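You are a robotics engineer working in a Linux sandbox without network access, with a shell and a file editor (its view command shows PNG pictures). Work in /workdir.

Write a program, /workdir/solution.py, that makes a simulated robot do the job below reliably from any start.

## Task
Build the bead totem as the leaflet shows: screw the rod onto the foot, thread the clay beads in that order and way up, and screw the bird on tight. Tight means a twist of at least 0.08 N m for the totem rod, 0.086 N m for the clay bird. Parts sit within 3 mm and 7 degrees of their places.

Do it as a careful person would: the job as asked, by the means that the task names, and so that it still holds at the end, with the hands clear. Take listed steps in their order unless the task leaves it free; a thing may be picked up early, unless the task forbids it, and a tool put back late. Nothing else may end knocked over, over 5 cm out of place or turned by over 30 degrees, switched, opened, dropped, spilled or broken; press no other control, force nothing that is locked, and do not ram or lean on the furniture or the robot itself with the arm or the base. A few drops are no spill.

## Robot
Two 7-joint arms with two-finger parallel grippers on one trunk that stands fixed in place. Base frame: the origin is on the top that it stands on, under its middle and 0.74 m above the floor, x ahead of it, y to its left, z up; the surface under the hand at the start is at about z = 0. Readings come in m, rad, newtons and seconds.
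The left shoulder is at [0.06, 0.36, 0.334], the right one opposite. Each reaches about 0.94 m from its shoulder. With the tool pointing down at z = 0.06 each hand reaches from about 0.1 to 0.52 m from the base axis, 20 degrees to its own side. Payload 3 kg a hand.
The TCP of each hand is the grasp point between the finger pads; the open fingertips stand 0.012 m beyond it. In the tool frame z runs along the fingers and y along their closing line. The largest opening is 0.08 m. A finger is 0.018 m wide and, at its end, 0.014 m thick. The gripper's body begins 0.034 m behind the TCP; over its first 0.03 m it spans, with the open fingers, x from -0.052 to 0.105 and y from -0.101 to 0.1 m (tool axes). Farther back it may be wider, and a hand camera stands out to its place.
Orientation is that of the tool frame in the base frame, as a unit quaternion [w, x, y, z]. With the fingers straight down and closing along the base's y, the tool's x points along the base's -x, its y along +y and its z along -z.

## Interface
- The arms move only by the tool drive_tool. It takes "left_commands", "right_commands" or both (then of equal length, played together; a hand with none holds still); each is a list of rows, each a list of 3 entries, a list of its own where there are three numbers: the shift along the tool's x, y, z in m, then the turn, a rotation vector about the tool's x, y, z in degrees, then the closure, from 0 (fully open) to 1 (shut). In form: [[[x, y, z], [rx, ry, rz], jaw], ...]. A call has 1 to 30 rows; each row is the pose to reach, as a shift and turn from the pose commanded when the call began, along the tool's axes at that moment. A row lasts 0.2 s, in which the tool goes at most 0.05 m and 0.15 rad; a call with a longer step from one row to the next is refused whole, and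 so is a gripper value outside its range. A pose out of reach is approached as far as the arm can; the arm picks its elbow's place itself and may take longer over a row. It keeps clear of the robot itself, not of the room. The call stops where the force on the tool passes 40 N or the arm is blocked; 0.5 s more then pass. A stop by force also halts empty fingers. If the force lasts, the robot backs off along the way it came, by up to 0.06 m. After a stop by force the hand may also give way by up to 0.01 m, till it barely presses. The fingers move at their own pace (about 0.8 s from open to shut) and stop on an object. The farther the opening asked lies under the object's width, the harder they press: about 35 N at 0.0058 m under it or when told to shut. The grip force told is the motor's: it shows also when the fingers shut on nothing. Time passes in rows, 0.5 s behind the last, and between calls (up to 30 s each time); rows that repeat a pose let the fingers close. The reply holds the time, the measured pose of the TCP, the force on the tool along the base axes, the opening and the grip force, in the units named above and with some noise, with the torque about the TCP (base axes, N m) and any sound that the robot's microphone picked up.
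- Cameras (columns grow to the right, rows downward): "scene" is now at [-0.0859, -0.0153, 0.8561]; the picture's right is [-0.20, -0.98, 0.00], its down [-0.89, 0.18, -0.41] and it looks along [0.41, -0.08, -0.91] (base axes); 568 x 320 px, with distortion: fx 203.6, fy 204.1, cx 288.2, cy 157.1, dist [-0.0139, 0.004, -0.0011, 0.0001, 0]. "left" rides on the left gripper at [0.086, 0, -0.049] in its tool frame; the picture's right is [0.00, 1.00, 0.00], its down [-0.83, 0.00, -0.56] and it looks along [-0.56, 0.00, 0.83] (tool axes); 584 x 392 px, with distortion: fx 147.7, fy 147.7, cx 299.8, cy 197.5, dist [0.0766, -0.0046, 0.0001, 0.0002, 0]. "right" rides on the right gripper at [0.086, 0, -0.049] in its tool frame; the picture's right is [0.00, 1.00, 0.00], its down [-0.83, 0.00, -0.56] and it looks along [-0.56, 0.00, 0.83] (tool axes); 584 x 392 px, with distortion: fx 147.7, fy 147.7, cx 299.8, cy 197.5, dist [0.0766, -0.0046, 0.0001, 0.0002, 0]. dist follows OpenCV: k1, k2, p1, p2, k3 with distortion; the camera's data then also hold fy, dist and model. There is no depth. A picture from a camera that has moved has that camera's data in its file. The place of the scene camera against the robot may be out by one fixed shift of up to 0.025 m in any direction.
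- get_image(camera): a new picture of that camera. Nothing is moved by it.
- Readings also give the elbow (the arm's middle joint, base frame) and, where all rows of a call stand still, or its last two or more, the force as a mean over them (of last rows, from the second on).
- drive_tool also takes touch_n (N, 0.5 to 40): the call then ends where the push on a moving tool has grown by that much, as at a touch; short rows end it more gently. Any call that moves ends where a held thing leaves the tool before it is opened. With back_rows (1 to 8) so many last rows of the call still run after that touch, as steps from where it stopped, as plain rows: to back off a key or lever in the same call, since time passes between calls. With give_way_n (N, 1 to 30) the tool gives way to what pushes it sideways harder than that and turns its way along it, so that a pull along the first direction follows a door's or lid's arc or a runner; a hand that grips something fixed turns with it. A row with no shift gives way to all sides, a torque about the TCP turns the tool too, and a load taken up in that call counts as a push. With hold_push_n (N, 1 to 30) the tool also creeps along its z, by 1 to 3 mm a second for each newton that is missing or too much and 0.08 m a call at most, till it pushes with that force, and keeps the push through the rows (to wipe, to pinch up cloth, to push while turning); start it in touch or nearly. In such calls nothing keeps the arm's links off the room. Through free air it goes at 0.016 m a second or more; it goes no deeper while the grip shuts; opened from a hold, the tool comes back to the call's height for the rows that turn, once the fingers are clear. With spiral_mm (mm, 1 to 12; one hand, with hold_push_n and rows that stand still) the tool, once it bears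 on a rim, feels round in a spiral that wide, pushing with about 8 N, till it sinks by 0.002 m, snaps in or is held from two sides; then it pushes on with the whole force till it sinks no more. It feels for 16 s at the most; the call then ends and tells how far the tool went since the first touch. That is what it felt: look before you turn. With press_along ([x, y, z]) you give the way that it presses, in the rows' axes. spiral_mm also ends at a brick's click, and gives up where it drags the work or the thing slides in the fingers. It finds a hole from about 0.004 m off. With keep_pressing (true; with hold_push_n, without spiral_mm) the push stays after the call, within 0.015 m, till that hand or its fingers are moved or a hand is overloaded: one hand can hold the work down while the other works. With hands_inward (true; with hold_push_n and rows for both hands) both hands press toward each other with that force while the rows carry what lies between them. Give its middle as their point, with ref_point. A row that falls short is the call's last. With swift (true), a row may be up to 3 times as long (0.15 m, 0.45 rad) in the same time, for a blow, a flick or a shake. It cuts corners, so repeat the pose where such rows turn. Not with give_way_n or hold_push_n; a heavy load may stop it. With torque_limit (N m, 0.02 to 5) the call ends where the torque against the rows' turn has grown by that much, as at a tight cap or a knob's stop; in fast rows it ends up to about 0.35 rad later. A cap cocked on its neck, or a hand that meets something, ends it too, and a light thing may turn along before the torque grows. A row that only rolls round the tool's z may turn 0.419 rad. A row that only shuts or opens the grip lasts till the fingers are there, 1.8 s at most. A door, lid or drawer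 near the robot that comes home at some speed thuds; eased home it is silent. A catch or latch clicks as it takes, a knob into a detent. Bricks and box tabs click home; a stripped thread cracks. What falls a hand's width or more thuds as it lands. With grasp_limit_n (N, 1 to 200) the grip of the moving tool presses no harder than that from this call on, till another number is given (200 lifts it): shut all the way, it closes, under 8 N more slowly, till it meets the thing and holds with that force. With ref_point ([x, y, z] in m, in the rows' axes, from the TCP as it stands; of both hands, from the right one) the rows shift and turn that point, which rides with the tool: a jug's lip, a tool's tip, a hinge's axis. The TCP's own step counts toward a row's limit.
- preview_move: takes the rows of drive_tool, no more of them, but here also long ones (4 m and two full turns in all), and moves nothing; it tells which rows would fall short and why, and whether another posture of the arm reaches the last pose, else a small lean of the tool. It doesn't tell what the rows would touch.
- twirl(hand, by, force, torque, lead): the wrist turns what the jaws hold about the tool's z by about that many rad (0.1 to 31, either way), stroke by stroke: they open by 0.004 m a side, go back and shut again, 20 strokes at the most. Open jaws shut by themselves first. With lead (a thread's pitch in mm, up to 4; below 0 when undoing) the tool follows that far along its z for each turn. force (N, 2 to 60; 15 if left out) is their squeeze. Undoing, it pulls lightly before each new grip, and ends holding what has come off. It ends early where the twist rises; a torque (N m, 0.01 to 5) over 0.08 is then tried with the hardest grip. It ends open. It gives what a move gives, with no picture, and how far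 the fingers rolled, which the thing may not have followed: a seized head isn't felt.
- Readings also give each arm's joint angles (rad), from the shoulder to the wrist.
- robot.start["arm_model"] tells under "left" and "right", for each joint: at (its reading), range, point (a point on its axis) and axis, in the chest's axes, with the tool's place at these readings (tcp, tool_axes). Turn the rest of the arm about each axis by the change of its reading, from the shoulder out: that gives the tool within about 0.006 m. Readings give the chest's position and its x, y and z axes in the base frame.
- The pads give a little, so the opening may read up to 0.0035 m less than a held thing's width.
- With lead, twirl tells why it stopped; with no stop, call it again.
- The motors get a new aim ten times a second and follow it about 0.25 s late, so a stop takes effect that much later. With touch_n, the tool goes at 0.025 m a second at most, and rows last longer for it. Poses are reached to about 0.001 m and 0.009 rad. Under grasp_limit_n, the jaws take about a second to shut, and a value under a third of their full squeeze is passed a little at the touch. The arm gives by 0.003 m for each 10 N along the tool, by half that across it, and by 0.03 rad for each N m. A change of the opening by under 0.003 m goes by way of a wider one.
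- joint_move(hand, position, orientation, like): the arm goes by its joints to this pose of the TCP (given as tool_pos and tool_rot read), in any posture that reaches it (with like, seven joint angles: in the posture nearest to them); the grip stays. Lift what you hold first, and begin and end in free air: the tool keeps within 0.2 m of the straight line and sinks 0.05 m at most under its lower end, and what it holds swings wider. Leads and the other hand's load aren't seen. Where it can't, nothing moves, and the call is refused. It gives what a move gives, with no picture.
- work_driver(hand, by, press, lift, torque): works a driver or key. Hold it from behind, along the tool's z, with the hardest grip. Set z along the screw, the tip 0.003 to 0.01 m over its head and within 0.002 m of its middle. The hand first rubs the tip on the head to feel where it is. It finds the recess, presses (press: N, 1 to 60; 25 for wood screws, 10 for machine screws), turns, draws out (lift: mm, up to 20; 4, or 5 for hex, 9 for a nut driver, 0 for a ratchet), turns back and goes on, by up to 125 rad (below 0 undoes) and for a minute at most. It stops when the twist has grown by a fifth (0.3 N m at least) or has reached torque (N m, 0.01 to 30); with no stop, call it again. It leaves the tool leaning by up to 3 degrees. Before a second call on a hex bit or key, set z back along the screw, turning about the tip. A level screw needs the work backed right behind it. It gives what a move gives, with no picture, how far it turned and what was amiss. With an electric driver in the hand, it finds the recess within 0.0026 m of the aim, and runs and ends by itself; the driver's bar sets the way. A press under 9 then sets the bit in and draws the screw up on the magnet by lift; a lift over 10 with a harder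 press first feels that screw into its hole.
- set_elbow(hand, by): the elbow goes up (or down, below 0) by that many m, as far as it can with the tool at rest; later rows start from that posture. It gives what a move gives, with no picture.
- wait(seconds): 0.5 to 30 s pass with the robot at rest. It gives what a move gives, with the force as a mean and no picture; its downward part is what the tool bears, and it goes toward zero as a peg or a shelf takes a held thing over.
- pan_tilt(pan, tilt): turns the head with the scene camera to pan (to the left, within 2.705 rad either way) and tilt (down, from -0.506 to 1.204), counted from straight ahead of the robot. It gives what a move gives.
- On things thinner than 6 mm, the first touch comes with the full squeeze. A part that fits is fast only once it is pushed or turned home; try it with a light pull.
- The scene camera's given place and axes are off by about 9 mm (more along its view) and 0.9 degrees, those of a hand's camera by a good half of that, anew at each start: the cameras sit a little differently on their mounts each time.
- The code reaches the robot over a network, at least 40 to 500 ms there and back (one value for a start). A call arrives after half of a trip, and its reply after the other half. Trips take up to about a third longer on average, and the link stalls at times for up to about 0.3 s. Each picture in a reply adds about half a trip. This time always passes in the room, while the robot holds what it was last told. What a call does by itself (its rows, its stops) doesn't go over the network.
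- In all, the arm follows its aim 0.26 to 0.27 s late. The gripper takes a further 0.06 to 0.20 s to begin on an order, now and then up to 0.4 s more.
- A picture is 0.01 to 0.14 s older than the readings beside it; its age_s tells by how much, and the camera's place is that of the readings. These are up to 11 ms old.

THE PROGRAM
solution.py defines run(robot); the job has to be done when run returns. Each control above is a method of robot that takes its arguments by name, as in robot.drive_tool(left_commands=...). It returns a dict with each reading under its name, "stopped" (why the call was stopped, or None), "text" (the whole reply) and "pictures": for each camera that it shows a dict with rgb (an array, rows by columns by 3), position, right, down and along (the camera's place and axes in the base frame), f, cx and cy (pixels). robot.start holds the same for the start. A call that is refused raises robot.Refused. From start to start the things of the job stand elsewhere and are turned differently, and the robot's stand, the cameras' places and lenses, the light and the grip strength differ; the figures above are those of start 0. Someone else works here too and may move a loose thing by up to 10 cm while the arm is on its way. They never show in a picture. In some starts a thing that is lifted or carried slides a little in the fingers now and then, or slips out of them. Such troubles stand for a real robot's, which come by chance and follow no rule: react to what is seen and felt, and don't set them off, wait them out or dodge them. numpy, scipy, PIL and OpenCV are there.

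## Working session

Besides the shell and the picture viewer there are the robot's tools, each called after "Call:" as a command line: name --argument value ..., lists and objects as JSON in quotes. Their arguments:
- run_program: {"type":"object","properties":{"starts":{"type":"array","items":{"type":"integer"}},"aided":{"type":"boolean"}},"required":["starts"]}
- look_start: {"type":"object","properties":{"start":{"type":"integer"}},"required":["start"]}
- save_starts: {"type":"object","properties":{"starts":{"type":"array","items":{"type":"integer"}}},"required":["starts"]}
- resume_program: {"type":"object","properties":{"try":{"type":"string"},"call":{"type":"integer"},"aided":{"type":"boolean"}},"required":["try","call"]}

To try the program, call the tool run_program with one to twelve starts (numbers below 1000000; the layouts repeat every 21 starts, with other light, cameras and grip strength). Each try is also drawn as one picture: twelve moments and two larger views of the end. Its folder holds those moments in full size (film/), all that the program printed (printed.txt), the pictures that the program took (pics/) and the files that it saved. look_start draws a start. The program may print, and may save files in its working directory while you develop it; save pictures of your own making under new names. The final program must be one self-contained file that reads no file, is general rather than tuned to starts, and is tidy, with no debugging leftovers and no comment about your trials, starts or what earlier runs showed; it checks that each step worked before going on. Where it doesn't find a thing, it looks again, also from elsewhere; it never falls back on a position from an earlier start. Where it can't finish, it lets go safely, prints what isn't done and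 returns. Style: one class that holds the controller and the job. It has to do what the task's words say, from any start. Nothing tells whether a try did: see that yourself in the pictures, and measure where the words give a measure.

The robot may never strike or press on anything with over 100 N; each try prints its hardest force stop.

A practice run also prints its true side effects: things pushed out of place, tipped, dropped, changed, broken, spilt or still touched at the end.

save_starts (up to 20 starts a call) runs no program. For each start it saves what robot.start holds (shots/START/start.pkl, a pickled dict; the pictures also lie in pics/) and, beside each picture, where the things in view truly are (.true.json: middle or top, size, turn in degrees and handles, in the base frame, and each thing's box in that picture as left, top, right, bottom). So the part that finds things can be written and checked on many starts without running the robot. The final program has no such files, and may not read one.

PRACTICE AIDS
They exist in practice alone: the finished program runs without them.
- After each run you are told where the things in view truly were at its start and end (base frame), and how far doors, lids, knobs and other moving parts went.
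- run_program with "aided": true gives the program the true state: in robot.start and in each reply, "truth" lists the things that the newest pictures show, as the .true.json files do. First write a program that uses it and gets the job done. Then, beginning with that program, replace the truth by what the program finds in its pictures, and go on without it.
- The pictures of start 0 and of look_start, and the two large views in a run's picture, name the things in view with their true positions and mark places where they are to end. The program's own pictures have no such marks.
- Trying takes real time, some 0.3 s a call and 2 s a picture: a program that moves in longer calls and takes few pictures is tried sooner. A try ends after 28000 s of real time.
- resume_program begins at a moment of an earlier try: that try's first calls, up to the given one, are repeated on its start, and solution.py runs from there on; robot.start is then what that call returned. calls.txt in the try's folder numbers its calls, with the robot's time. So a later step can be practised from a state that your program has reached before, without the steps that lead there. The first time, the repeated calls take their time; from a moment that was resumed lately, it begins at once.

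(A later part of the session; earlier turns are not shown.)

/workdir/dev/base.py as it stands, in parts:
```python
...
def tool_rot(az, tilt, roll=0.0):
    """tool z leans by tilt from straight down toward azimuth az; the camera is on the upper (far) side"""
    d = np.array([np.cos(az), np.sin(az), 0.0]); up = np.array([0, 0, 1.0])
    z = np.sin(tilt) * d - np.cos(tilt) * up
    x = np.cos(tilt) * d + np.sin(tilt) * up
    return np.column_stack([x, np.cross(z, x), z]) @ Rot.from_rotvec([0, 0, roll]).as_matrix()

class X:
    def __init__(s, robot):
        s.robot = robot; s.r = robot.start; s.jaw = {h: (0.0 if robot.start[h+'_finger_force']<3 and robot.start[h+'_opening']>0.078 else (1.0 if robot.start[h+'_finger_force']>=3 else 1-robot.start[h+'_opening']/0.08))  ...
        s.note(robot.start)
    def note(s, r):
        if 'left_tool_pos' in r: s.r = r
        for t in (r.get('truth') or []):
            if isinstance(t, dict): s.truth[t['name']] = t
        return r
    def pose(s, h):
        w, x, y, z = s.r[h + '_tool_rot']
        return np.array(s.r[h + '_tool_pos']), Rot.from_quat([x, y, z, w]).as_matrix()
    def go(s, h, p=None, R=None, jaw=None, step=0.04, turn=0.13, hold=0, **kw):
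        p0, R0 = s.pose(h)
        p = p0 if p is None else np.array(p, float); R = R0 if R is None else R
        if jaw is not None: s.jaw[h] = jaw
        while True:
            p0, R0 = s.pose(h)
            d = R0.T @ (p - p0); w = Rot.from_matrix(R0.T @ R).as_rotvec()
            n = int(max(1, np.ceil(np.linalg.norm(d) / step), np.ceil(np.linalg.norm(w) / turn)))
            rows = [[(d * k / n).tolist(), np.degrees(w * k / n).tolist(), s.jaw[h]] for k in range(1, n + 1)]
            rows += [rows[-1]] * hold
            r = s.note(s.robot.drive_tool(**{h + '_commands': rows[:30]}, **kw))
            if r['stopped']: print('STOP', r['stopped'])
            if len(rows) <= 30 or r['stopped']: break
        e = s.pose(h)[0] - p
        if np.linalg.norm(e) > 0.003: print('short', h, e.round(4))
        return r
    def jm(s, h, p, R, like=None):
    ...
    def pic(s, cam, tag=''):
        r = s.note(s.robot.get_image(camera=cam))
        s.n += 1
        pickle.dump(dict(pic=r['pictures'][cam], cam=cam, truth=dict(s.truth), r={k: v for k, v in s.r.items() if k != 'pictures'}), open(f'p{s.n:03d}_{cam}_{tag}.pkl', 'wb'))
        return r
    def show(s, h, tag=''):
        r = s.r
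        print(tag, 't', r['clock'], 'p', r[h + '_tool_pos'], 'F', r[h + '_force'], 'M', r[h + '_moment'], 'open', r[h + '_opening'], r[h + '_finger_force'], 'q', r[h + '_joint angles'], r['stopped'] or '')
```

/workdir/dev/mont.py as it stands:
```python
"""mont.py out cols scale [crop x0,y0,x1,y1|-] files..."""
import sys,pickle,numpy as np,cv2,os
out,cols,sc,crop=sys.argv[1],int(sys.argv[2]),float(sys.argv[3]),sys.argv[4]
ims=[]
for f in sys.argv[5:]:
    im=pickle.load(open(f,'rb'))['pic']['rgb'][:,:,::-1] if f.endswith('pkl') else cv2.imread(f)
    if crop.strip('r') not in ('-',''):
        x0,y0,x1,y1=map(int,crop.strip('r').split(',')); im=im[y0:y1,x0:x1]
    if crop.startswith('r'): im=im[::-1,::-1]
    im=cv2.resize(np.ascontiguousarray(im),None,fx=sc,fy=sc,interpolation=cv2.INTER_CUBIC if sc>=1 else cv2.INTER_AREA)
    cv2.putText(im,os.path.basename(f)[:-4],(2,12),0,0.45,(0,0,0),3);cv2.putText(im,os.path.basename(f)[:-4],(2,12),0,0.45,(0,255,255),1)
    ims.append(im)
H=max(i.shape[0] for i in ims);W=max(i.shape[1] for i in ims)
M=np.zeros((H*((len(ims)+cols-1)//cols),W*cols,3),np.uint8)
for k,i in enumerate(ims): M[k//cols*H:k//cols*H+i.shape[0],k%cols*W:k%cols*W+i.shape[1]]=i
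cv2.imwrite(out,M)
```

View /workdir/v/a.png

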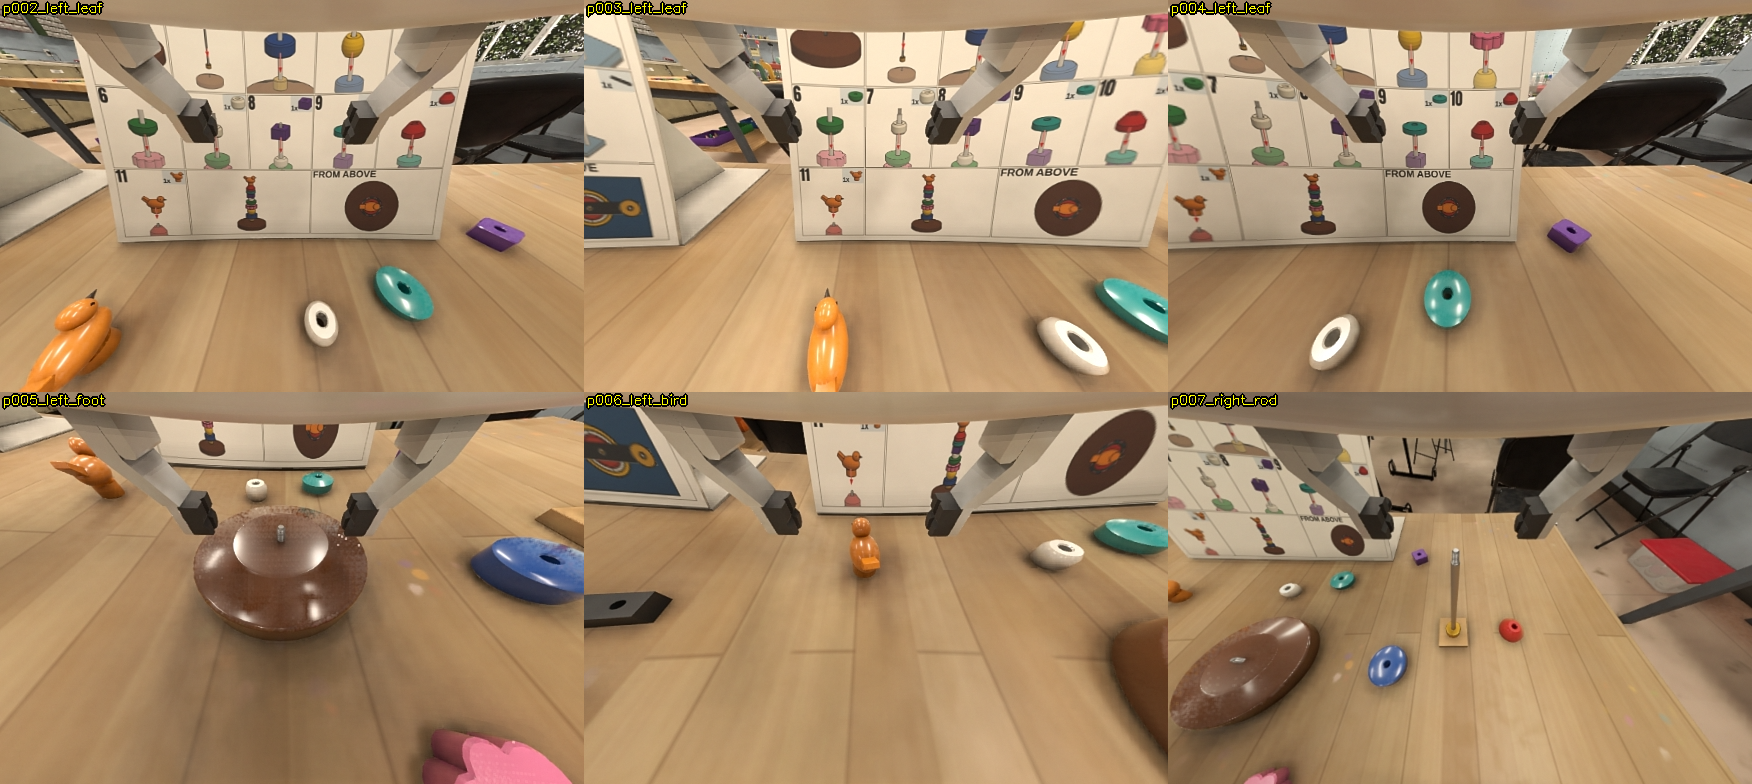

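View /workdir/v/b.png

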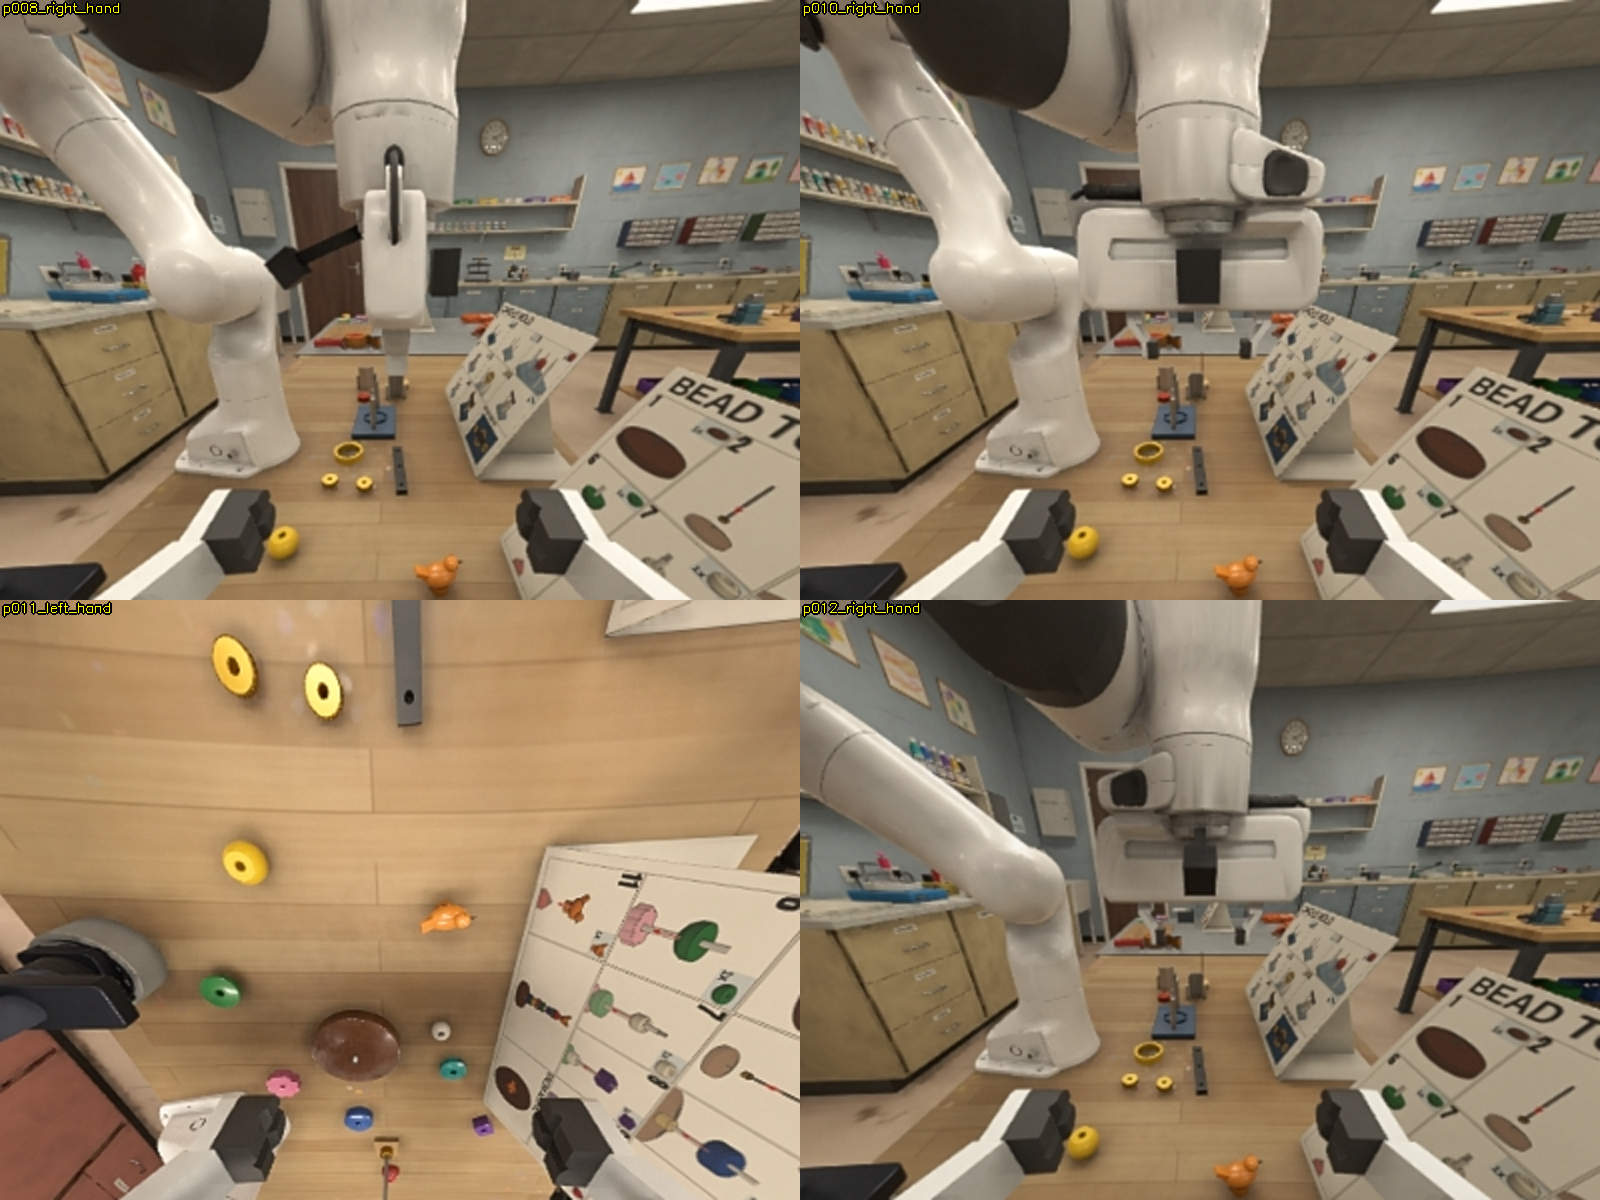

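```bash
cd /workdir
python3 - <<'EOF'
import re
s=open('dev/base.py').read()
a=s.index('    def go(');b=s.index('    def jm(')
s=s[:a]+'''    def go(s, h, p=None, R=None, jaw=None, step=0.04, turn=0.13, hold=1, ref=None, **kw):
        if not hasattr(s, 'cmd'): s.cmd = {}
        p0, R0 = s.cmd.get(h) or s.pose(h)
        ref = np.zeros(3) if ref is None else np.array(ref)
        R = R0 if R is None else R; p = p0 + R0 @ ref if p is None else np.array(p, float)
        if jaw is not None: s.jaw[h] = jaw
        while True:
            p0, R0 = s.cmd.get(h) or s.pose(h)
            d = R0.T @ (p - p0) - ref; w = Rot.from_matrix(R0.T @ R).as_rotvec()
            n = int(max(1, np.ceil(np.linalg.norm(d) / step), np.ceil(np.linalg.norm(w) / turn)))
            rows = [[(ref + d * k / n - Rot.from_rotvec(w * k / n).apply(ref)).tolist(), np.degrees(w * k / n).tolist(), s.jaw[h]] for k in range(1, n + 1)]
            rows += [rows[-1]] * hold
            r = s.note(s.robot.drive_tool(**{h + '_commands': rows[:30]}, **kw))
            l = rows[:30][-1]
            s.cmd[h] = (p0 + R0 @ l[0], R0 @ Rot.from_rotvec(np.radians(l[1])).as_matrix())
            ex = {k: v for k, v in r.items() if not k.startswith(('left_', 'right_', 'chest', 'head', 'truth', 'pict', 'text', 'clock')) and v and 'joints allow' not in k}
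            if ex: print('   >>', r['clock'], ex)
            if r['stopped'] or 'hold_push_n' in kw or 'give_way_n' in kw or np.linalg.norm(s.pose(h)[0] - s.cmd[h][0]) > 0.008: s.cmd[h] = None
            if len(rows) <= 30 or r['stopped']: break
        return r
    def call(s, name, **kw):
        r = s.note(getattr(s.robot, name)(**kw))
        if 'hand' in kw: s.cmd[kw['hand']] = None
        print('   >>', name, r['clock'], {k: v for k, v in r.items() if not k.startswith(('left_', 'right_', 'chest', 'head', 'truth', 'pict', 'text', 'clock')) and v})
        return r
    def tr(s, name):
        t = s.truth[name]; print('   T', name, t['centre'], 'yaw', t['yaw'], 'tilt', t['tilt'], t['foot_top_z'], {k: v for k, v in t.items() if k not in ('name','centre','size','yaw','tilt','box','foot_top_z')} or '')
'''+s[b:]
s=s.replace("            if r['stopped']: print('STOP', r['stopped'])\n            return r","            s.cmd[h] = None\n            if r['stopped']: print('STOP', r['stopped'])\n            return r").replace("s.truth = {}; s.n = 0","s.truth = {}; s.n = 0; s.cmd = {}")
open('dev/base.py','w').write(s)
EOF
cat > dev/e2.py <<'EOF'
def run(robot):
    s = X(robot)
    D = tool_rot(np.pi, 0); h = 'right'
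    s.go('left', [0.5, -0.07, 0.36])
    s.go('left', [0.3, 0.1, 0.3], tool_rot(np.pi/2, 0))
    s.go('left', [0.29, 0.03, 0.1], tool_rot(np.pi/2, -0.6)); s.show('left')
    s.go(h, [0.32, -0.44, 0.23], D, hold=2); s.show(h)
    s.go(h, [0.32, -0.44, 0.176], D, step=0.02, hold=2); s.show(h); s.pic(h, 'rod')
    s.go(h, jaw=1); s.show(h); s.pic(h, 'rod'); s.tr('totem rod')
    s.go(h, [0.32, -0.44, 0.24], D, step=0.015); s.call('wait', seconds=2); s.show(h)
    s.go(h, [0.28, -0.15, 0.24], D); s.show(h)
    s.go(h, [0.28, -0.15, 0.215], D, hold=3); s.show(h); s.pic(h, 'over'); s.pic('left', 'over'); s.tr('totem rod')
    s.go(h, [0.28, -0.15, 0.19], D, step=0.002, touch_n=3); s.show(h); s.pic('left', 'touch'); s.tr('totem rod')
    for k in range(6):
        r = s.call('twirl', hand=h, by=12.5, force=15, torque=0.12, lead=1.5); s.show(h); s.pic('left', 'tw'); s.tr('totem rod'); s.tr('totem foot')
        if r['stopped']: break
    print(r['text'])
EOF
cat dev/base.py dev/e2.py > solution.py
```

```text
(no output)
```

Call:
run_program --starts '[0]' --aided true

```text
start 0: the program ran to its end; ended at 197 s after 24 calls; force stops 0; side effects: none; picture: runs/005_start0/film.png
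truly, at the start (base frame, m): clay drum bead middle [0.269, -0.339, 0.01], turned 97.0 degrees; clay ball bead middle [0.191, 0.116, 0.015], turned 81.0 degrees; clay flower bead middle [0.148, -0.237, 0.008], turned 179.0 degrees; clay bowl bead middle [0.112, -0.041, 0.011], turned 98.0 degrees; clay barrel bead middle [0.408, -0.116, 0.009], turned -161.0 degrees; clay block bead middle [0.507, -0.358, 0.01], turned -150.0 degrees; clay wheel bead middle [0.435, -0.201, 0.008], turned 75.0 degrees; clay cone bead middle [0.325, -0.546, 0.012], turned -18.0 degrees; totem rod middle [0.32, -0.44, 0.107], turned 180.0 degrees; clay bird middle [0.399, 0.064, 0.023], turned 11.0 degrees; leaflet middle [0.592, -0.079, 0.133], turned -89.0 degrees; totem foot middle [0.28, -0.15, 0.022], turned -90.0 degrees
truly, at the end (base frame, m): clay drum bead middle [0.269, -0.339, 0.01], turned 97.0 degrees; clay ball bead middle [0.191, 0.116, 0.015], turned 81.0 degrees; clay flower bead middle [0.148, -0.237, 0.008], turned 179.0 degrees; clay bowl bead middle [0.112, -0.041, 0.011], turned 98.0 degrees; clay barrel bead middle [0.408, -0.116, 0.009], turned -161.0 degrees; clay block bead middle [0.507, -0.358, 0.01], turned -150.0 degrees; clay wheel bead middle [0.435, -0.201, 0.008], turned 75.0 degrees; clay cone bead middle [0.325, -0.546, 0.012], turned -18.0 degrees; totem rod middle [0.278, -0.151, 0.128], turned 81.0 degrees; clay bird middle [0.399, 0.064, 0.023], turned 11.0 degrees; totem foot middle [0.278, -0.151, 0.022], turned -98.0 degrees; thumb nut middle [0.288, 0.235, 0.008], turned -180.0 degrees; thumb nut middle [0.225, 0.245, 0.008], turned -180.0 degrees; wick bridge middle [0.35, 0.285, 0.006], turned -86.0 degrees; mold collar middle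 [0.245, 0.33, 0.009], turned -90.0 degrees; leaflet middle [0.592, -0.079, 0.133], turned -89.0 degrees
ar along as the tool got
   T totem rod [0.282, -0.149, 0.138] yaw -180.0 tilt 0 [0.043, 0.234] 
   >> twirl 73.5 {'fingers rolled': 12.497, 'strokes': 6}
 t 73.5 p [0.2802, -0.1502, 0.2026] F [-0.2, -0.2, 0.7] M [0.02, -0.01, 0.02] open 0.0146 0.2 q [0.476, -0.578, 0.347, 2.972, 0.288, 0.75, 0.506] 
   T totem rod [0.28, -0.15, 0.132] yaw -176.0 tilt 0 [0.036, 0.227] 
   T totem foot [0.28, -0.15, 0.022] yaw -90.0 tilt 0 [0.0, 0.043] 
   >> twirl 122.3 {'fingers rolled': 12.497, 'strokes': 6}
 t 122.3 p [0.281, -0.15, 0.2003] F [-0.2, 0.5, 0.2] M [0.0, 0.01, -0.03] open 0.0146 0.1 q [0.476, -0.56, 0.34, 2.967, 0.283, 0.749, 0.471] 
   T totem rod [0.28, -0.15, 0.13] yaw -170.0 tilt 0 [0.034, 0.225] 
   T totem foot [0.28, -0.15, 0.022] yaw -90.0 tilt 0 [0.0, 0.043] 
   >> twirl 170.8 {'fingers rolled': 12.497, 'strokes': 6}
 t 170.8 p [0.2803, -0.1496, 0.1982] F [0.5, -0.2, 0.0] M [0.02, 0.0, -0.02] open 0.0149 0.0 q [0.473, -0.538, 0.344, 2.951, 0.264, 0.768, 0.45] 
   T totem rod [0.28, -0.15, 0.128] yaw -164.0 tilt 0 [0.032, 0.223] 
   T totem foot [0.28, -0.15, 0.022] yaw -90.0 tilt 0 [0.0, 0.043] 
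   >> twirl 196.8 {'stopped': 'the twist at the wrist rose to the torque asked for', 'fingers rolled': 3.334, 'strokes': 4}
 t 196.8 p [0.2786, -0.1494, 0.1984] F [-0.5, -0.3, 0.0] M [0.01, 0.0, 0.01] open 0.0149 0.1 q [0.541, -0.532, 0.272, 2.953, 0.19, 0.766, -0.234] the twist at the wrist rose to the torque asked for
   T totem rod [0.278, -0.151, 0.128] yaw 81.0 tilt 0 [0.032, 0.223] 
   T totem foot [0.278, -0.151, 0.022] yaw -98.0 tilt 0 [0.0, 0.043] 
clock: 196.8
left_tool_pos: [0.2853, 0.0331, 0.1015]
left_tool_rot: [0.211, 0.675, 0.676, -0.21]
left_force: [0.9, 0.9, 0.4]
left_mean force: [-0.13, 0.06, -0.01]
left_moment: [0.0, 0.0, -0.03]
left_opening: 0.0802
left_finger_force: 0.1
left_joint angles: [0.522, 0.091, 0.466, 2.69, 2.035, 0.318, -2.576]
left_elbow: [0.1284, 0.278, 0.6404]
right_tool_pos: [0.2786, -0.1494, 0.1984]
right_tool_rot: [-0.024, -0.419, 0.908, -0.011]
right_force: [-0.5, -0.3, 0.0]
right_mean force: [-0.05, 0.17, -0.27]
right_moment: [0.01, 0.0, 0.01]
right_opening: 0.0149
right_finger_force: 0.1
right_joint angles: [0.541, -0.532, 0.272, 2.953, 0.19, 0.766, -0.234]
right_elbow: [-0.0275, -0.3864, 0.6472]
chest position: [0.0, 0.0, 0.3341]
chest axes: [[1.0, 0.0, 0.0], [0.0, 1.0, 0.0], [0.0, 0.0, 1.0]]
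head pan, tilt: [-0.202, 1.143]
fingers rolled: 3.334
strokes: 4
stopped: the twist at the wrist rose to the torque asked for
```

```bash
cd /workdir; R=$(ls -d runs/* | tail -1); cut -c1-500 $R/printed.txt; ls $R
```

```text
 t 7.2 p [0.2856, 0.0333, 0.1015] F [-0.4, -0.1, -0.9] M [0.01, 0.04, 0.01] open 0.0802 0.0 q [0.52, 0.091, 0.466, 2.691, 2.035, 0.319, -2.578] 
 t 8.9 p [0.3196, -0.4386, 0.2293] F [-0.6, 0.0, -0.5] M [0.01, 0.02, -0.01] open 0.08 0.0 q [0.065, -0.845, -0.449, 3.03, -0.412, 0.948, 0.005] 
 t 10.7 p [0.3183, -0.439, 0.1755] F [0.1, -1.0, 0.3] M [0.0, -0.01, 0.0] open 0.08 0.0 q [0.487, -0.958, -1.068, 3.032, -1.007, 1.014, 0.375] 
 t 13.0 p [0.3182, -0.439, 0.1754] F [-0.2, -1.6, 0.7] M [-0.03, 0.03, -0.01] open 0.0077 34.9 q [0.487, -0.956, -1.068, 3.033, -1.007, 1.012, 0.375] 
   T totem rod [0.32, -0.439, 0.108] yaw 180.0 tilt 0 [0.012, 0.203] 
   >> wait 18.0 {}
 t 18.0 p [0.3191, -0.4416, 0.2394] F [0.0, -1.3, -0.9] M [0.04, 0.0, 0.01] open 0.0077 35.5 q [0.471, -1.122, -0.88, 2.965, -0.824, 1.239, 0.328] 
 t 20.5 p [0.2796, -0.1477, 0.2399] F [-0.2, -0.7, -1.4] M [-0.02, -0.01, 0.01] open 0.0077 34.8 q [1.463, -0.85, -0.773, 2.899, -0.656, 1.035, 1.265] 
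 t 22.1 p [0.2795, -0.1475, 0.215] F [-0.7, -0.1, -1.6] M [0.01, 0.01, 0.05] open 0.0077 34.8 q [1.461, -0.778, -0.815, 2.927, -0.688, 0.935, 1.269] 
   T totem rod [0.281, -0.148, 0.147] yaw -180.0 tilt 0 [0.052, 0.242] 
   >> 24.7 {'stopped': "stopped in row 6 (right hand): the force on the tool changed by as much as was asked; the commanded pose now lies on the row's line, as far along as the tool got", 'stopped in row 6 (right hand)': "the force on the tool changed by as much as was asked; the commanded pose now lies on the row's line, as far along as the tool got"}
 t 24.7 p [0.2798, -0.149, 0.2062] F [0.5, 0.2, 0.1] M [0.0, -0.02, 0.0] open 0.0077 35.0 q [1.468, -0.759, -0.843, 2.936, -0.71, 0.908, 1.274] stopped in row 6 (right hand): the force on the tool changed by as much as was asked; the commanded pose now lies on the row's line, as far along as the tool got
   T totem rod [0.282, -0.149, 0.138] yaw -180.0 tilt 0 [0.043, 0.234] 
   >> twirl 73.5 {'fingers rolled': 12.497, 'strokes': 6}
 t 73.5 p [0.2802, -0.1502, 0.2026] F [-0.2, -0.2, 0.7] M [0.02, -0.01, 0.02] open 0.0146 0.2 q [0.476, -0.578, 0.347, 2.972, 0.288, 0.75, 0.506] 
   T totem rod [0.28, -0.15, 0.132] yaw -176.0 tilt 0 [0.036, 0.227] 
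   T totem foot [0.28, -0.15, 0.022] yaw -90.0 tilt 0 [0.0, 0.043] 
   >> twirl 122.3 {'fingers rolled': 12.497, 'strokes': 6}
 t 122.3 p [0.281, -0.15, 0.2003] F [-0.2, 0.5, 0.2] M [0.0, 0.01, -0.03] open 0.0146 0.1 q [0.476, -0.56, 0.34, 2.967, 0.283, 0.749, 0.471] 
   T totem rod [0.28, -0.15, 0.13] yaw -170.0 tilt 0 [0.034, 0.225] 
   T totem foot [0.28, -0.15, 0.022] yaw -90.0 tilt 0 [0.0, 0.043] 
   >> twirl 170.8 {'fingers rolled': 12.497, 'strokes': 6}
 t 170.8 p [0.2803, -0.1496, 0.1982] F [0.5, -0.2, 0.0] M [0.02, 0.0, -0.02] open 0.0149 0.0 q [0.473, -0.538, 0.344, 2.951, 0.264, 0.768, 0.45] 
   T totem rod [0.28, -0.15, 0.128] yaw -164.0 tilt 0 [0.032, 0.223] 
   T totem foot [0.28, -0.15, 0.022] yaw -90.0 tilt 0 [0.0, 0.043] 
   >> twirl 196.8 {'stopped': 'the twist at the wrist rose to the torque asked for', 'fingers rolled': 3.334, 'strokes': 4}
 t 196.8 p [0.2786, -0.1494, 0.1984] F [-0.5, -0.3, 0.0] M [0.01, 0.0, 0.01] open 0.0149 0.1 q [0.541, -0.532, 0.272, 2.953, 0.19, 0.766, -0.234] the twist at the wrist rose to the torque asked for
   T totem rod [0.278, -0.151, 0.128] yaw 81.0 tilt 0 [0.032, 0.223] 
   T totem foot [0.278, -0.151, 0.022] yaw -98.0 tilt 0 [0.0, 0.043] 
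clock: 196.8
left_tool_pos: [0.2853, 0.0331, 0.1015]
left_tool_rot: [0.211, 0.675, 0.676, -0.21]
left_force: [0.9, 0.9, 0.4]
left_mean force: [-0.13, 0.06, -0.01]
left_moment: [0.0, 0.0, -0.03]
left_opening: 0.0802
left_finger_force: 0.1
left_joint angles: [0.522, 0.091, 0.466, 2.69, 2.035, 0.318, -2.576]
left_elbow: [0.1284, 0.278, 0.6404]
right_tool_pos: [0.2786, -0.1494, 0.1984]
right_tool_rot: [-0.024, -0.419, 0.908, -0.011]
right_force: [-0.5, -0.3, 0.0]
right_mean force: [-0.05, 0.17, -0.27]
right_moment: [0.01, 0.0, 0.01]
right_opening: 0.0149
right_finger_force: 0.1
right_joint angles: [0.541, -0.532, 0.272, 2.953, 0.19, 0.766, -0.234]
right_elbow: [-0.0275, -0.3864, 0.6472]
chest position: [0.0, 0.0, 0.3341]
chest axes: [[1.0, 0.0, 0.0], [0.0, 1.0, 0.0], [0.0, 0.0, 1.0]]
head pan, tilt: [-0.202, 1.143]
fingers rolled: 3.334
strokes: 4
stopped: the twist at the wrist rose to the torque asked for
calls.txt
film
film.png
p001_right_rod.pkl
p002_right_rod.pkl
p003_right_over.pkl
p004_left_over.pkl
p005_left_touch.pkl
p006_left_tw.pkl
p007_left_tw.pkl
p008_left_tw.pkl
p009_left_tw.pkl
pics
printed.txt
solution.py
```

```bash
cd /workdir; R=runs/005_start0; python3 dev/mont.py v/a.png 3 2 r150,60,450,392 $R/p00[1-5]* $R/p009*
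```

```text
(no output)
```

View /workdir/v/a.png

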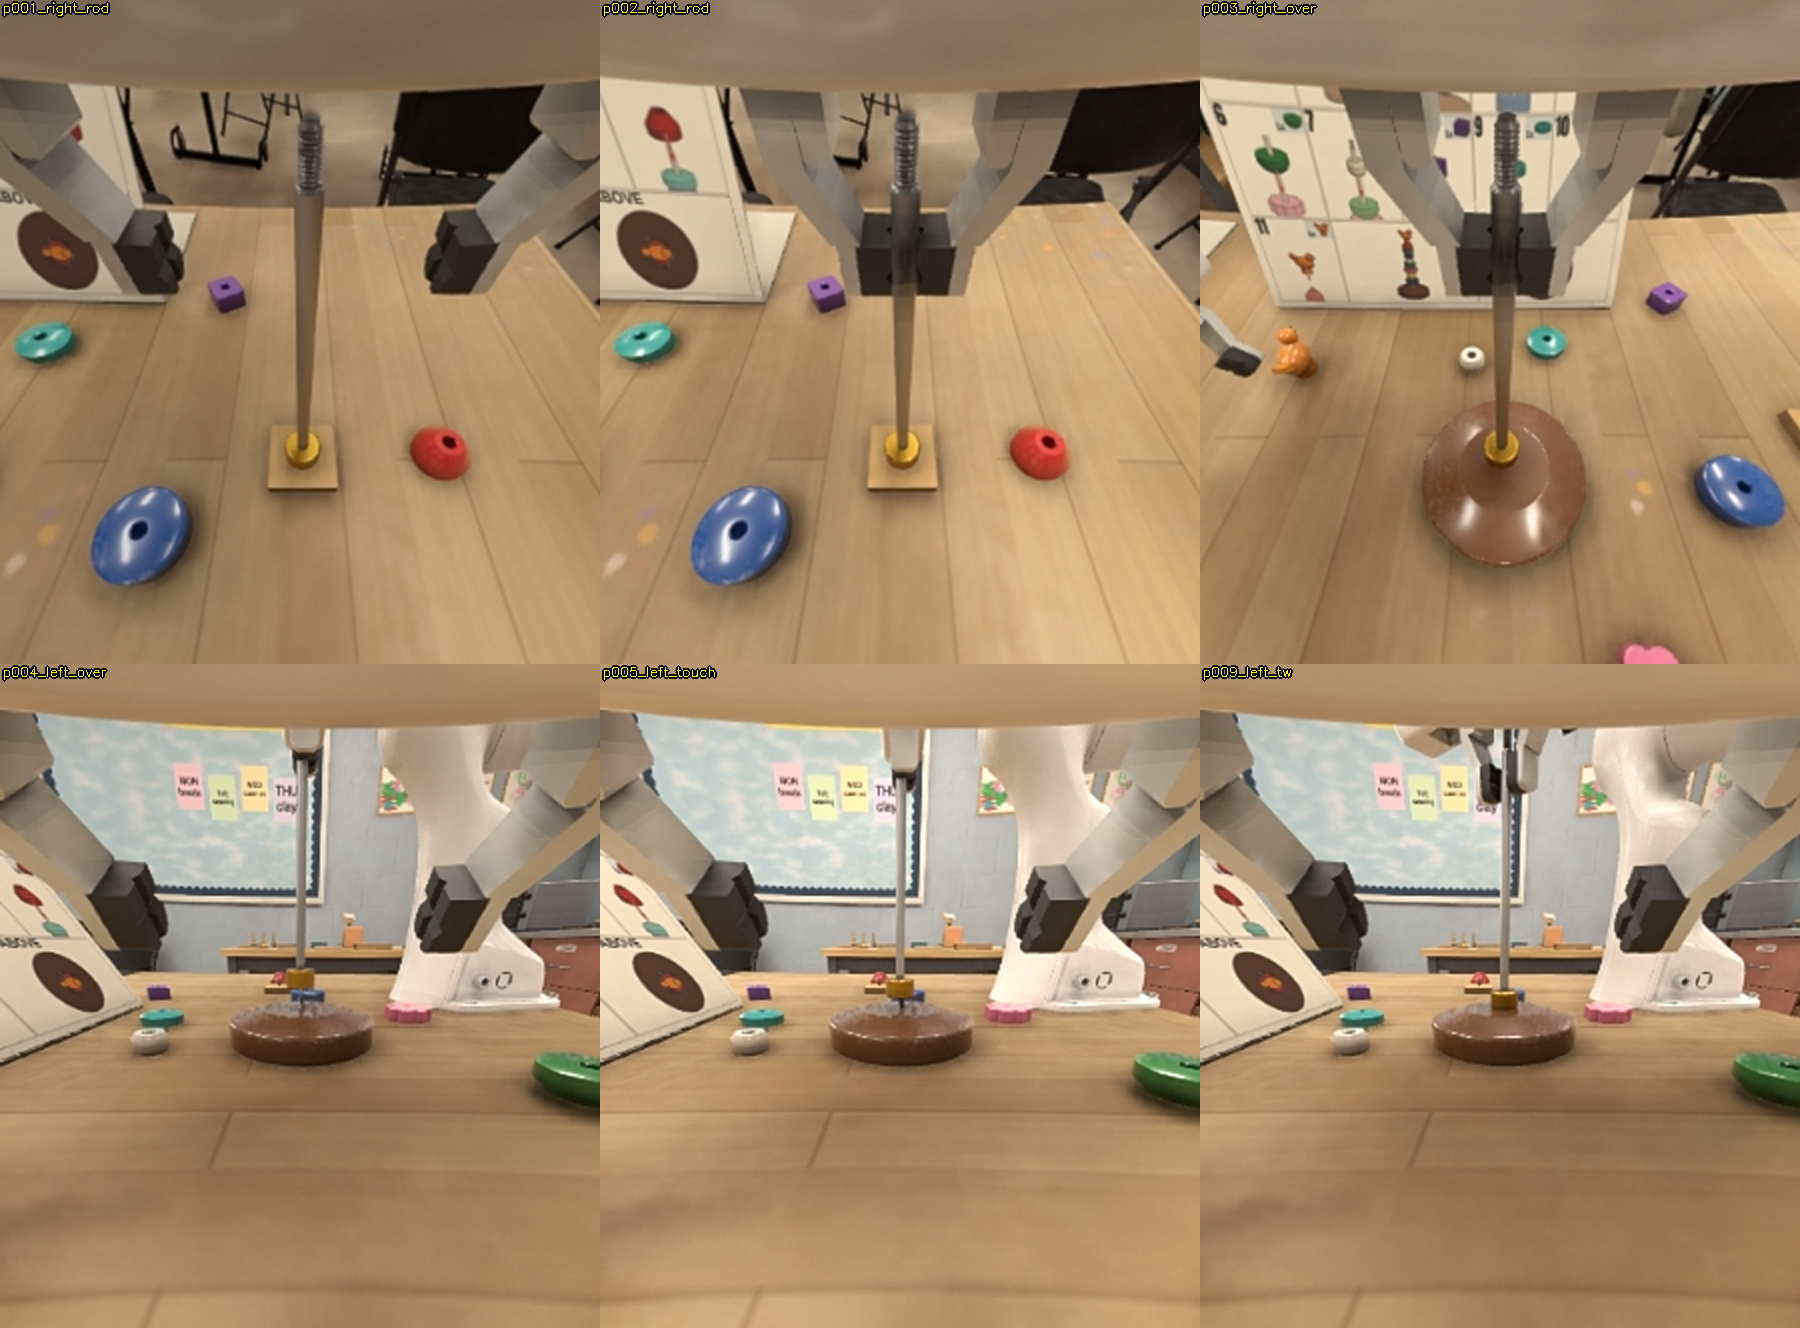

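```bash
cd /workdir
cat > dev/kin.py <<'EOF'
import numpy as np
from scipy.spatial.transform import Rotation as Rot
DH = [(0, .334, 0), (0, 0, -np.pi/2), (0, .316, np.pi/2), (.0825, 0, np.pi/2), (-.0825, .384, -np.pi/2), (0, 0, np.pi/2), (.088, 0, np.pi/2)]
LO = np.array([-2.86234, -1.72788, -2.86234, .10472, -2.86234, -.57596, -3.64774]); HI = np.array([2.86234, 1.72788, 2.86234, 3.03687, 2.86234, 3.12414, 2.07694])
def fk(h, q):
    q = np.atleast_2d(q); m = -1 if h == 'left' else 1
    sg = np.array([m, 1, m, -1, m, -1, m]); a = q * sg + [0, 0, 0, 0, 0, np.pi, np.pi]
    T = np.tile(np.eye(4), (len(q), 1, 1)); T[:, :3, 3] = [.06, -.36 * m, 0]; out = []
    for i, (l, d, al) in enumerate(DH):
        c, s = np.cos(a[:, i]), np.sin(a[:, i]); ca, sa = np.cos(al), np.sin(al)
        A = np.zeros((len(q), 4, 4)); A[:, 0, 0] = c; A[:, 0, 1] = -s; A[:, 0, 3] = l
        A[:, 1, 0] = s * ca; A[:, 1, 1] = c * ca; A[:, 1, 2] = -sa; A[:, 1, 3] = -sa * d
        A[:, 2, 0] = s * sa; A[:, 2, 1] = c * sa; A[:, 2, 2] = ca; A[:, 2, 3] = ca * d; A[:, 3, 3] = 1
        T = T @ A; out.append(T)
    F = np.stack(out, 1); p = F[:, 6, :3, 3] + .207 * F[:, 6, :3, 2]
    ax = F[:, :, :3, 2] * sg[:, None]
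    J = np.concatenate([np.cross(ax, p[:, None] - F[:, :, :3, 3]), ax], 2).transpose(0, 2, 1)
    return p, F[:, 6, :3, :3], J, F
def ik(h, p, R, q, it=60):
    q = np.atleast_2d(q).astype(float).copy()
    for _ in range(it):
        P, M, J, _ = fk(h, q)
        e = np.concatenate([p - P, Rot.from_matrix(R @ M.transpose(0, 2, 1)).as_rotvec()], 1)
        if abs(e).max() < 1e-5: break
        d = (J.transpose(0, 2, 1) @ np.linalg.solve(J @ J.transpose(0, 2, 1) + 1e-4 * np.eye(6), e[..., None]))[..., 0]
        d *= np.minimum(1, .4 / (abs(d).max(1, keepdims=True) + 1e-9)); q = np.clip(q + d, LO, HI)
    return q, abs(e).max(1) < 1e-3
EOF
cat > dev/t1.py <<'EOF'
import sys; sys.path.insert(0,'dev')
from kin import *; from base import tool_rot
import pickle,glob
np.set_printoptions(precision=3,suppress=True,linewidth=160)
for f in sorted(glob.glob('runs/00[45]*/p*.pkl'))[::4]:
    r=pickle.load(open(f,'rb'))['r']
    for h in ('left','right'):
        p,R,_,F=fk(h,r[h+'_joint angles']); w,x,y,z=r[h+'_tool_rot']
        print(h,(p[0]-r[h+'_tool_pos'])*1000,(Rot.from_quat([x,y,z,w]).inv()*Rot.from_matrix(R[0])).as_rotvec(),(F[0,3,:3,3]-r[h+'_elbow'])*1000)
rng=np.random.default_rng(0)
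for foot in [(.28,-.15),(.28,-.05),(.28,.05),(.23,-.1)]:
  for h in ('left','right'):
    print(foot,h,end=': ')
    for az in range(-180,180,20):
        a=np.radians(az)
        q,ok=ik(h,np.array([*foot,.225]),tool_rot(a,0),rng.uniform(LO,HI,(80,7)))
        m=np.minimum(q-LO,HI-q).min(1)
        for z,t in [(.225,t) for t in np.linspace(0,1.36,8)]+[(z,1.36) for z in np.linspace(.225,.07,5)]:
            q,o=ik(h,np.array([*foot,z]),tool_rot(a,t),q,6); ok&=o; m=np.minimum(m,np.minimum(q-LO,HI-q).min(1))
            ok&=fk(h,q)[3][:,3,2,3]>.3
        if ok.any(): print(f'{az}:{m[ok].max():.2f}',end=' ')
    print()
EOF
time python3 dev/t1.py
```

```text
left [ 0.071 -0.079  0.174] [ 0.    -0.001  0.001] [-1.89  -2.322  2.431]
right [0.297 0.296 0.499] [ 0.    -0.001 -0.   ] [-2.225 -1.603 -2.355]
left [-0.307  0.115 -0.399] [-0.002  0.001  0.   ] [-1.305 -2.043 -1.19 ]
right [0.297 0.196 0.499] [ 0.    -0.001 -0.   ] [-2.225 -1.603 -2.355]
left [ 0.299  0.553 -0.421] [-0.  0. -0.] [-2.154 -1.74  -2.142]
right [-0.669  0.371 -0.454] [-0.    -0.002  0.002] [-0.181 -1.664  0.261]
left [ 0.134  0.043 -0.066] [-0.    -0.001  0.001] [ 1.491 -1.262 -0.152]
right [ 0.376 -0.046  0.006] [-0.    -0.002 -0.001] [-0.269  0.693 -1.452]
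left [-0.503  0.212 -0.59 ] [0.003 0.001 0.   ] [ 2.166 -1.355  1.39 ]
right [ 0.33  -0.027  0.269] [-0.    -0.001  0.001] [ 0.39  -0.066 -2.593]
left [-0.099 -0.12   0.126] [ 0.002 -0.     0.001] [ 1.632 -1.048  1.595]
right [-0.167  0.136 -0.218] [ 0.     0.001 -0.001] [ 1.051  0.386 -2.942]
(0.28, -0.15) left: -180:0.72 -160:0.75 -140:0.51 -120:0.55 -100:0.00 -40:0.50 -20:0.63 0:0.80 20:0.87 40:0.77 60:0.59 80:0.00 160:0.52 
(0.28, -0.15) right: -180:0.20 -160:0.19 -140:0.19 -120:0.19 -100:0.16 -80:0.16 -60:0.19 -40:0.18 -20:0.06 120:0.16 140:0.13 160:0.18 
(0.28, -0.05) left: -180:0.57 -160:0.57 -140:0.51 -120:0.45 -100:0.25 -40:0.24 -20:0.35 0:0.47 20:0.64 40:0.63 60:0.63 80:0.56 100:0.56 120:0.56 140:0.56 160:0.56 
(0.28, -0.05) right: -180:0.40 -160:0.41 -140:0.38 -120:0.38 -100:0.39 -80:0.41 -60:0.32 -40:0.40 -20:0.36 0:0.18 20:0.04 100:0.11 120:0.27 140:0.41 160:0.35 
(0.28, 0.05) left: -180:0.40 -160:0.39 -140:0.40 -120:0.27 -100:0.07 -20:0.06 0:0.18 20:0.35 40:0.41 60:0.37 80:0.36 100:0.41 120:0.39 140:0.41 160:0.39 
(0.28, 0.05) right: -180:0.57 -160:0.57 -140:0.56 -120:0.56 -100:0.56 -80:0.59 -60:0.63 -40:0.62 -20:0.64 0:0.47 20:0.36 40:0.24 100:0.25 120:0.44 140:0.57 160:0.56 
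(0.23, -0.1) left: -180:0.64 -160:0.53 -140:0.60 -120:0.45 -100:0.17 -60:0.01 -40:0.36 -20:0.46 0:0.63 20:0.67 40:0.69 60:0.64 80:0.64 100:0.56 120:0.55 140:0.63 160:0.64 
(0.23, -0.1) right: -180:0.17 -160:0.21 -140:0.21 -120:0.19 -100:0.20 -80:0.18 -60:0.21 -40:0.22 -20:0.18 0:0.01 120:0.07 140:0.20 160:0.20 
real	0m8.395s
user	0m8.415s
sys	0m0.064s
```

```bash
cd /workdir; cat >> dev/base.py <<'EOF'
    def fine(s, h, p, R, **kw):
        s.go(h, p, R, hold=2, **kw)
        for _ in range(3):
            pm, Rm = s.pose(h); e = np.linalg.norm(pm - p); a = Rot.from_matrix(Rm.T @ R).magnitude()
            print('      fine', round(e * 1000, 2), round(a, 4))
            if e < 0.0005 and a < 0.006: break
            s.cmd[h] = None; s.go(h, p, R, hold=2)
        s.cmd[h] = None
    def best(s, h, p, R):
        q0 = np.array(s.r[h + '_joint angles']); rng = np.random.default_rng(0)
        q, ok = ik(h, np.array(p), R, rng.uniform(LO, HI, (100, 7)))
        sc = np.minimum(q - LO, HI - q).min(1).clip(0, .5) + 2 * fk(h, q)[3][:, 3, 2, 3] - 0.05 * abs(q - q0).sum(1) - 100 * ~ok
        return q[sc.argmax()]
EOF
cat > dev/e3.py <<'EOF'
def run(robot):
    s = X(robot)
    D = tool_rot(np.pi, 0); h = 'right'
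    p, R = s.pose(h)
    s.go(h, jaw=0); s.go(h, p + [0, 0, .08]); 
    P, R = [0.36, -0.31, 0.17], tool_rot(np.radians(-62), -0.8); s.jm(h, np.add(P, [0, 0, .12]), R, s.best(h, np.add(P, [0, 0, .12]), R)); s.go(h, P, R); s.show(h)
    s.pic('scene'); s.pic('right')
    h = 'left'; az = np.radians(-150); V = tool_rot(az, 0)
    top = .048
    for name, zc, H, F in [('clay ball bead', .015, .03, 4), ('clay wheel bead', .008, .016, 4), ('clay barrel bead', .009, .018, None)]:
        b = np.array(s.truth[name]['centre']); c = np.array(s.truth['totem rod']['centre'])
        zg = max(.014, zc + .002); e = zg - zc
        P = [b[0], b[1], .27]
        s.go(h, s.pose(h)[0] * [1, 1, 0] + [0, 0, .29]); s.jm(h, P, V, s.best(h, P, V)); s.show(h)
        s.go(h, [b[0], b[1], .06], V, jaw=0); s.fine(h, [b[0], b[1], zg], V, step=.015); s.pic(h, 'at')
        s.go(h, jaw=1, grasp_limit_n=F or 20); s.show(h); s.tr(name)
        s.go(h, [b[0], b[1], .26], V); s.call('wait', seconds=1.5); print(s.r[h + '_mean force']); s.go(h, [c[0], c[1], .26], V); s.fine(h, [c[0], c[1], .226 + zg], V); s.pic(h, 'over'); s.show(h); s.tr(name)
        s.go(h, [c[0], c[1], .2], V, step=.005, touch_n=4); s.show(h); s.pic(h, 'on'); s.pic('right', 'on'); s.tr(name); s.tr('totem rod')
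        if F:
            for t in (26, 52, 78):
                s.go(h, [c[0], c[1], .2 - e], tool_rot(az, np.radians(t)), turn=.07, ref=[0, 0, e]); s.show(h); s.pic('right', 'tilt'); s.tr(name); s.tr('totem rod')
            s.pic(h, 'tilt')
            s.go(h, [c[0], c[1], max(.075, top + zc + .002)], ref=[0, 0, e], step=.012); s.show(h); s.pic('right', 'down'); s.pic(h, 'down'); s.tr(name); s.tr('totem rod')
        s.go(h, jaw=0); s.tr(name)
        p, R = s.pose(h); s.go(h, p - .06 * R[:, 2]); s.pic('right', 'off'); s.tr(name); s.tr('totem rod')
        top += H
EOF
cat dev/kin.py dev/base.py dev/e3.py > solution.py
```

```text
(no output)
```

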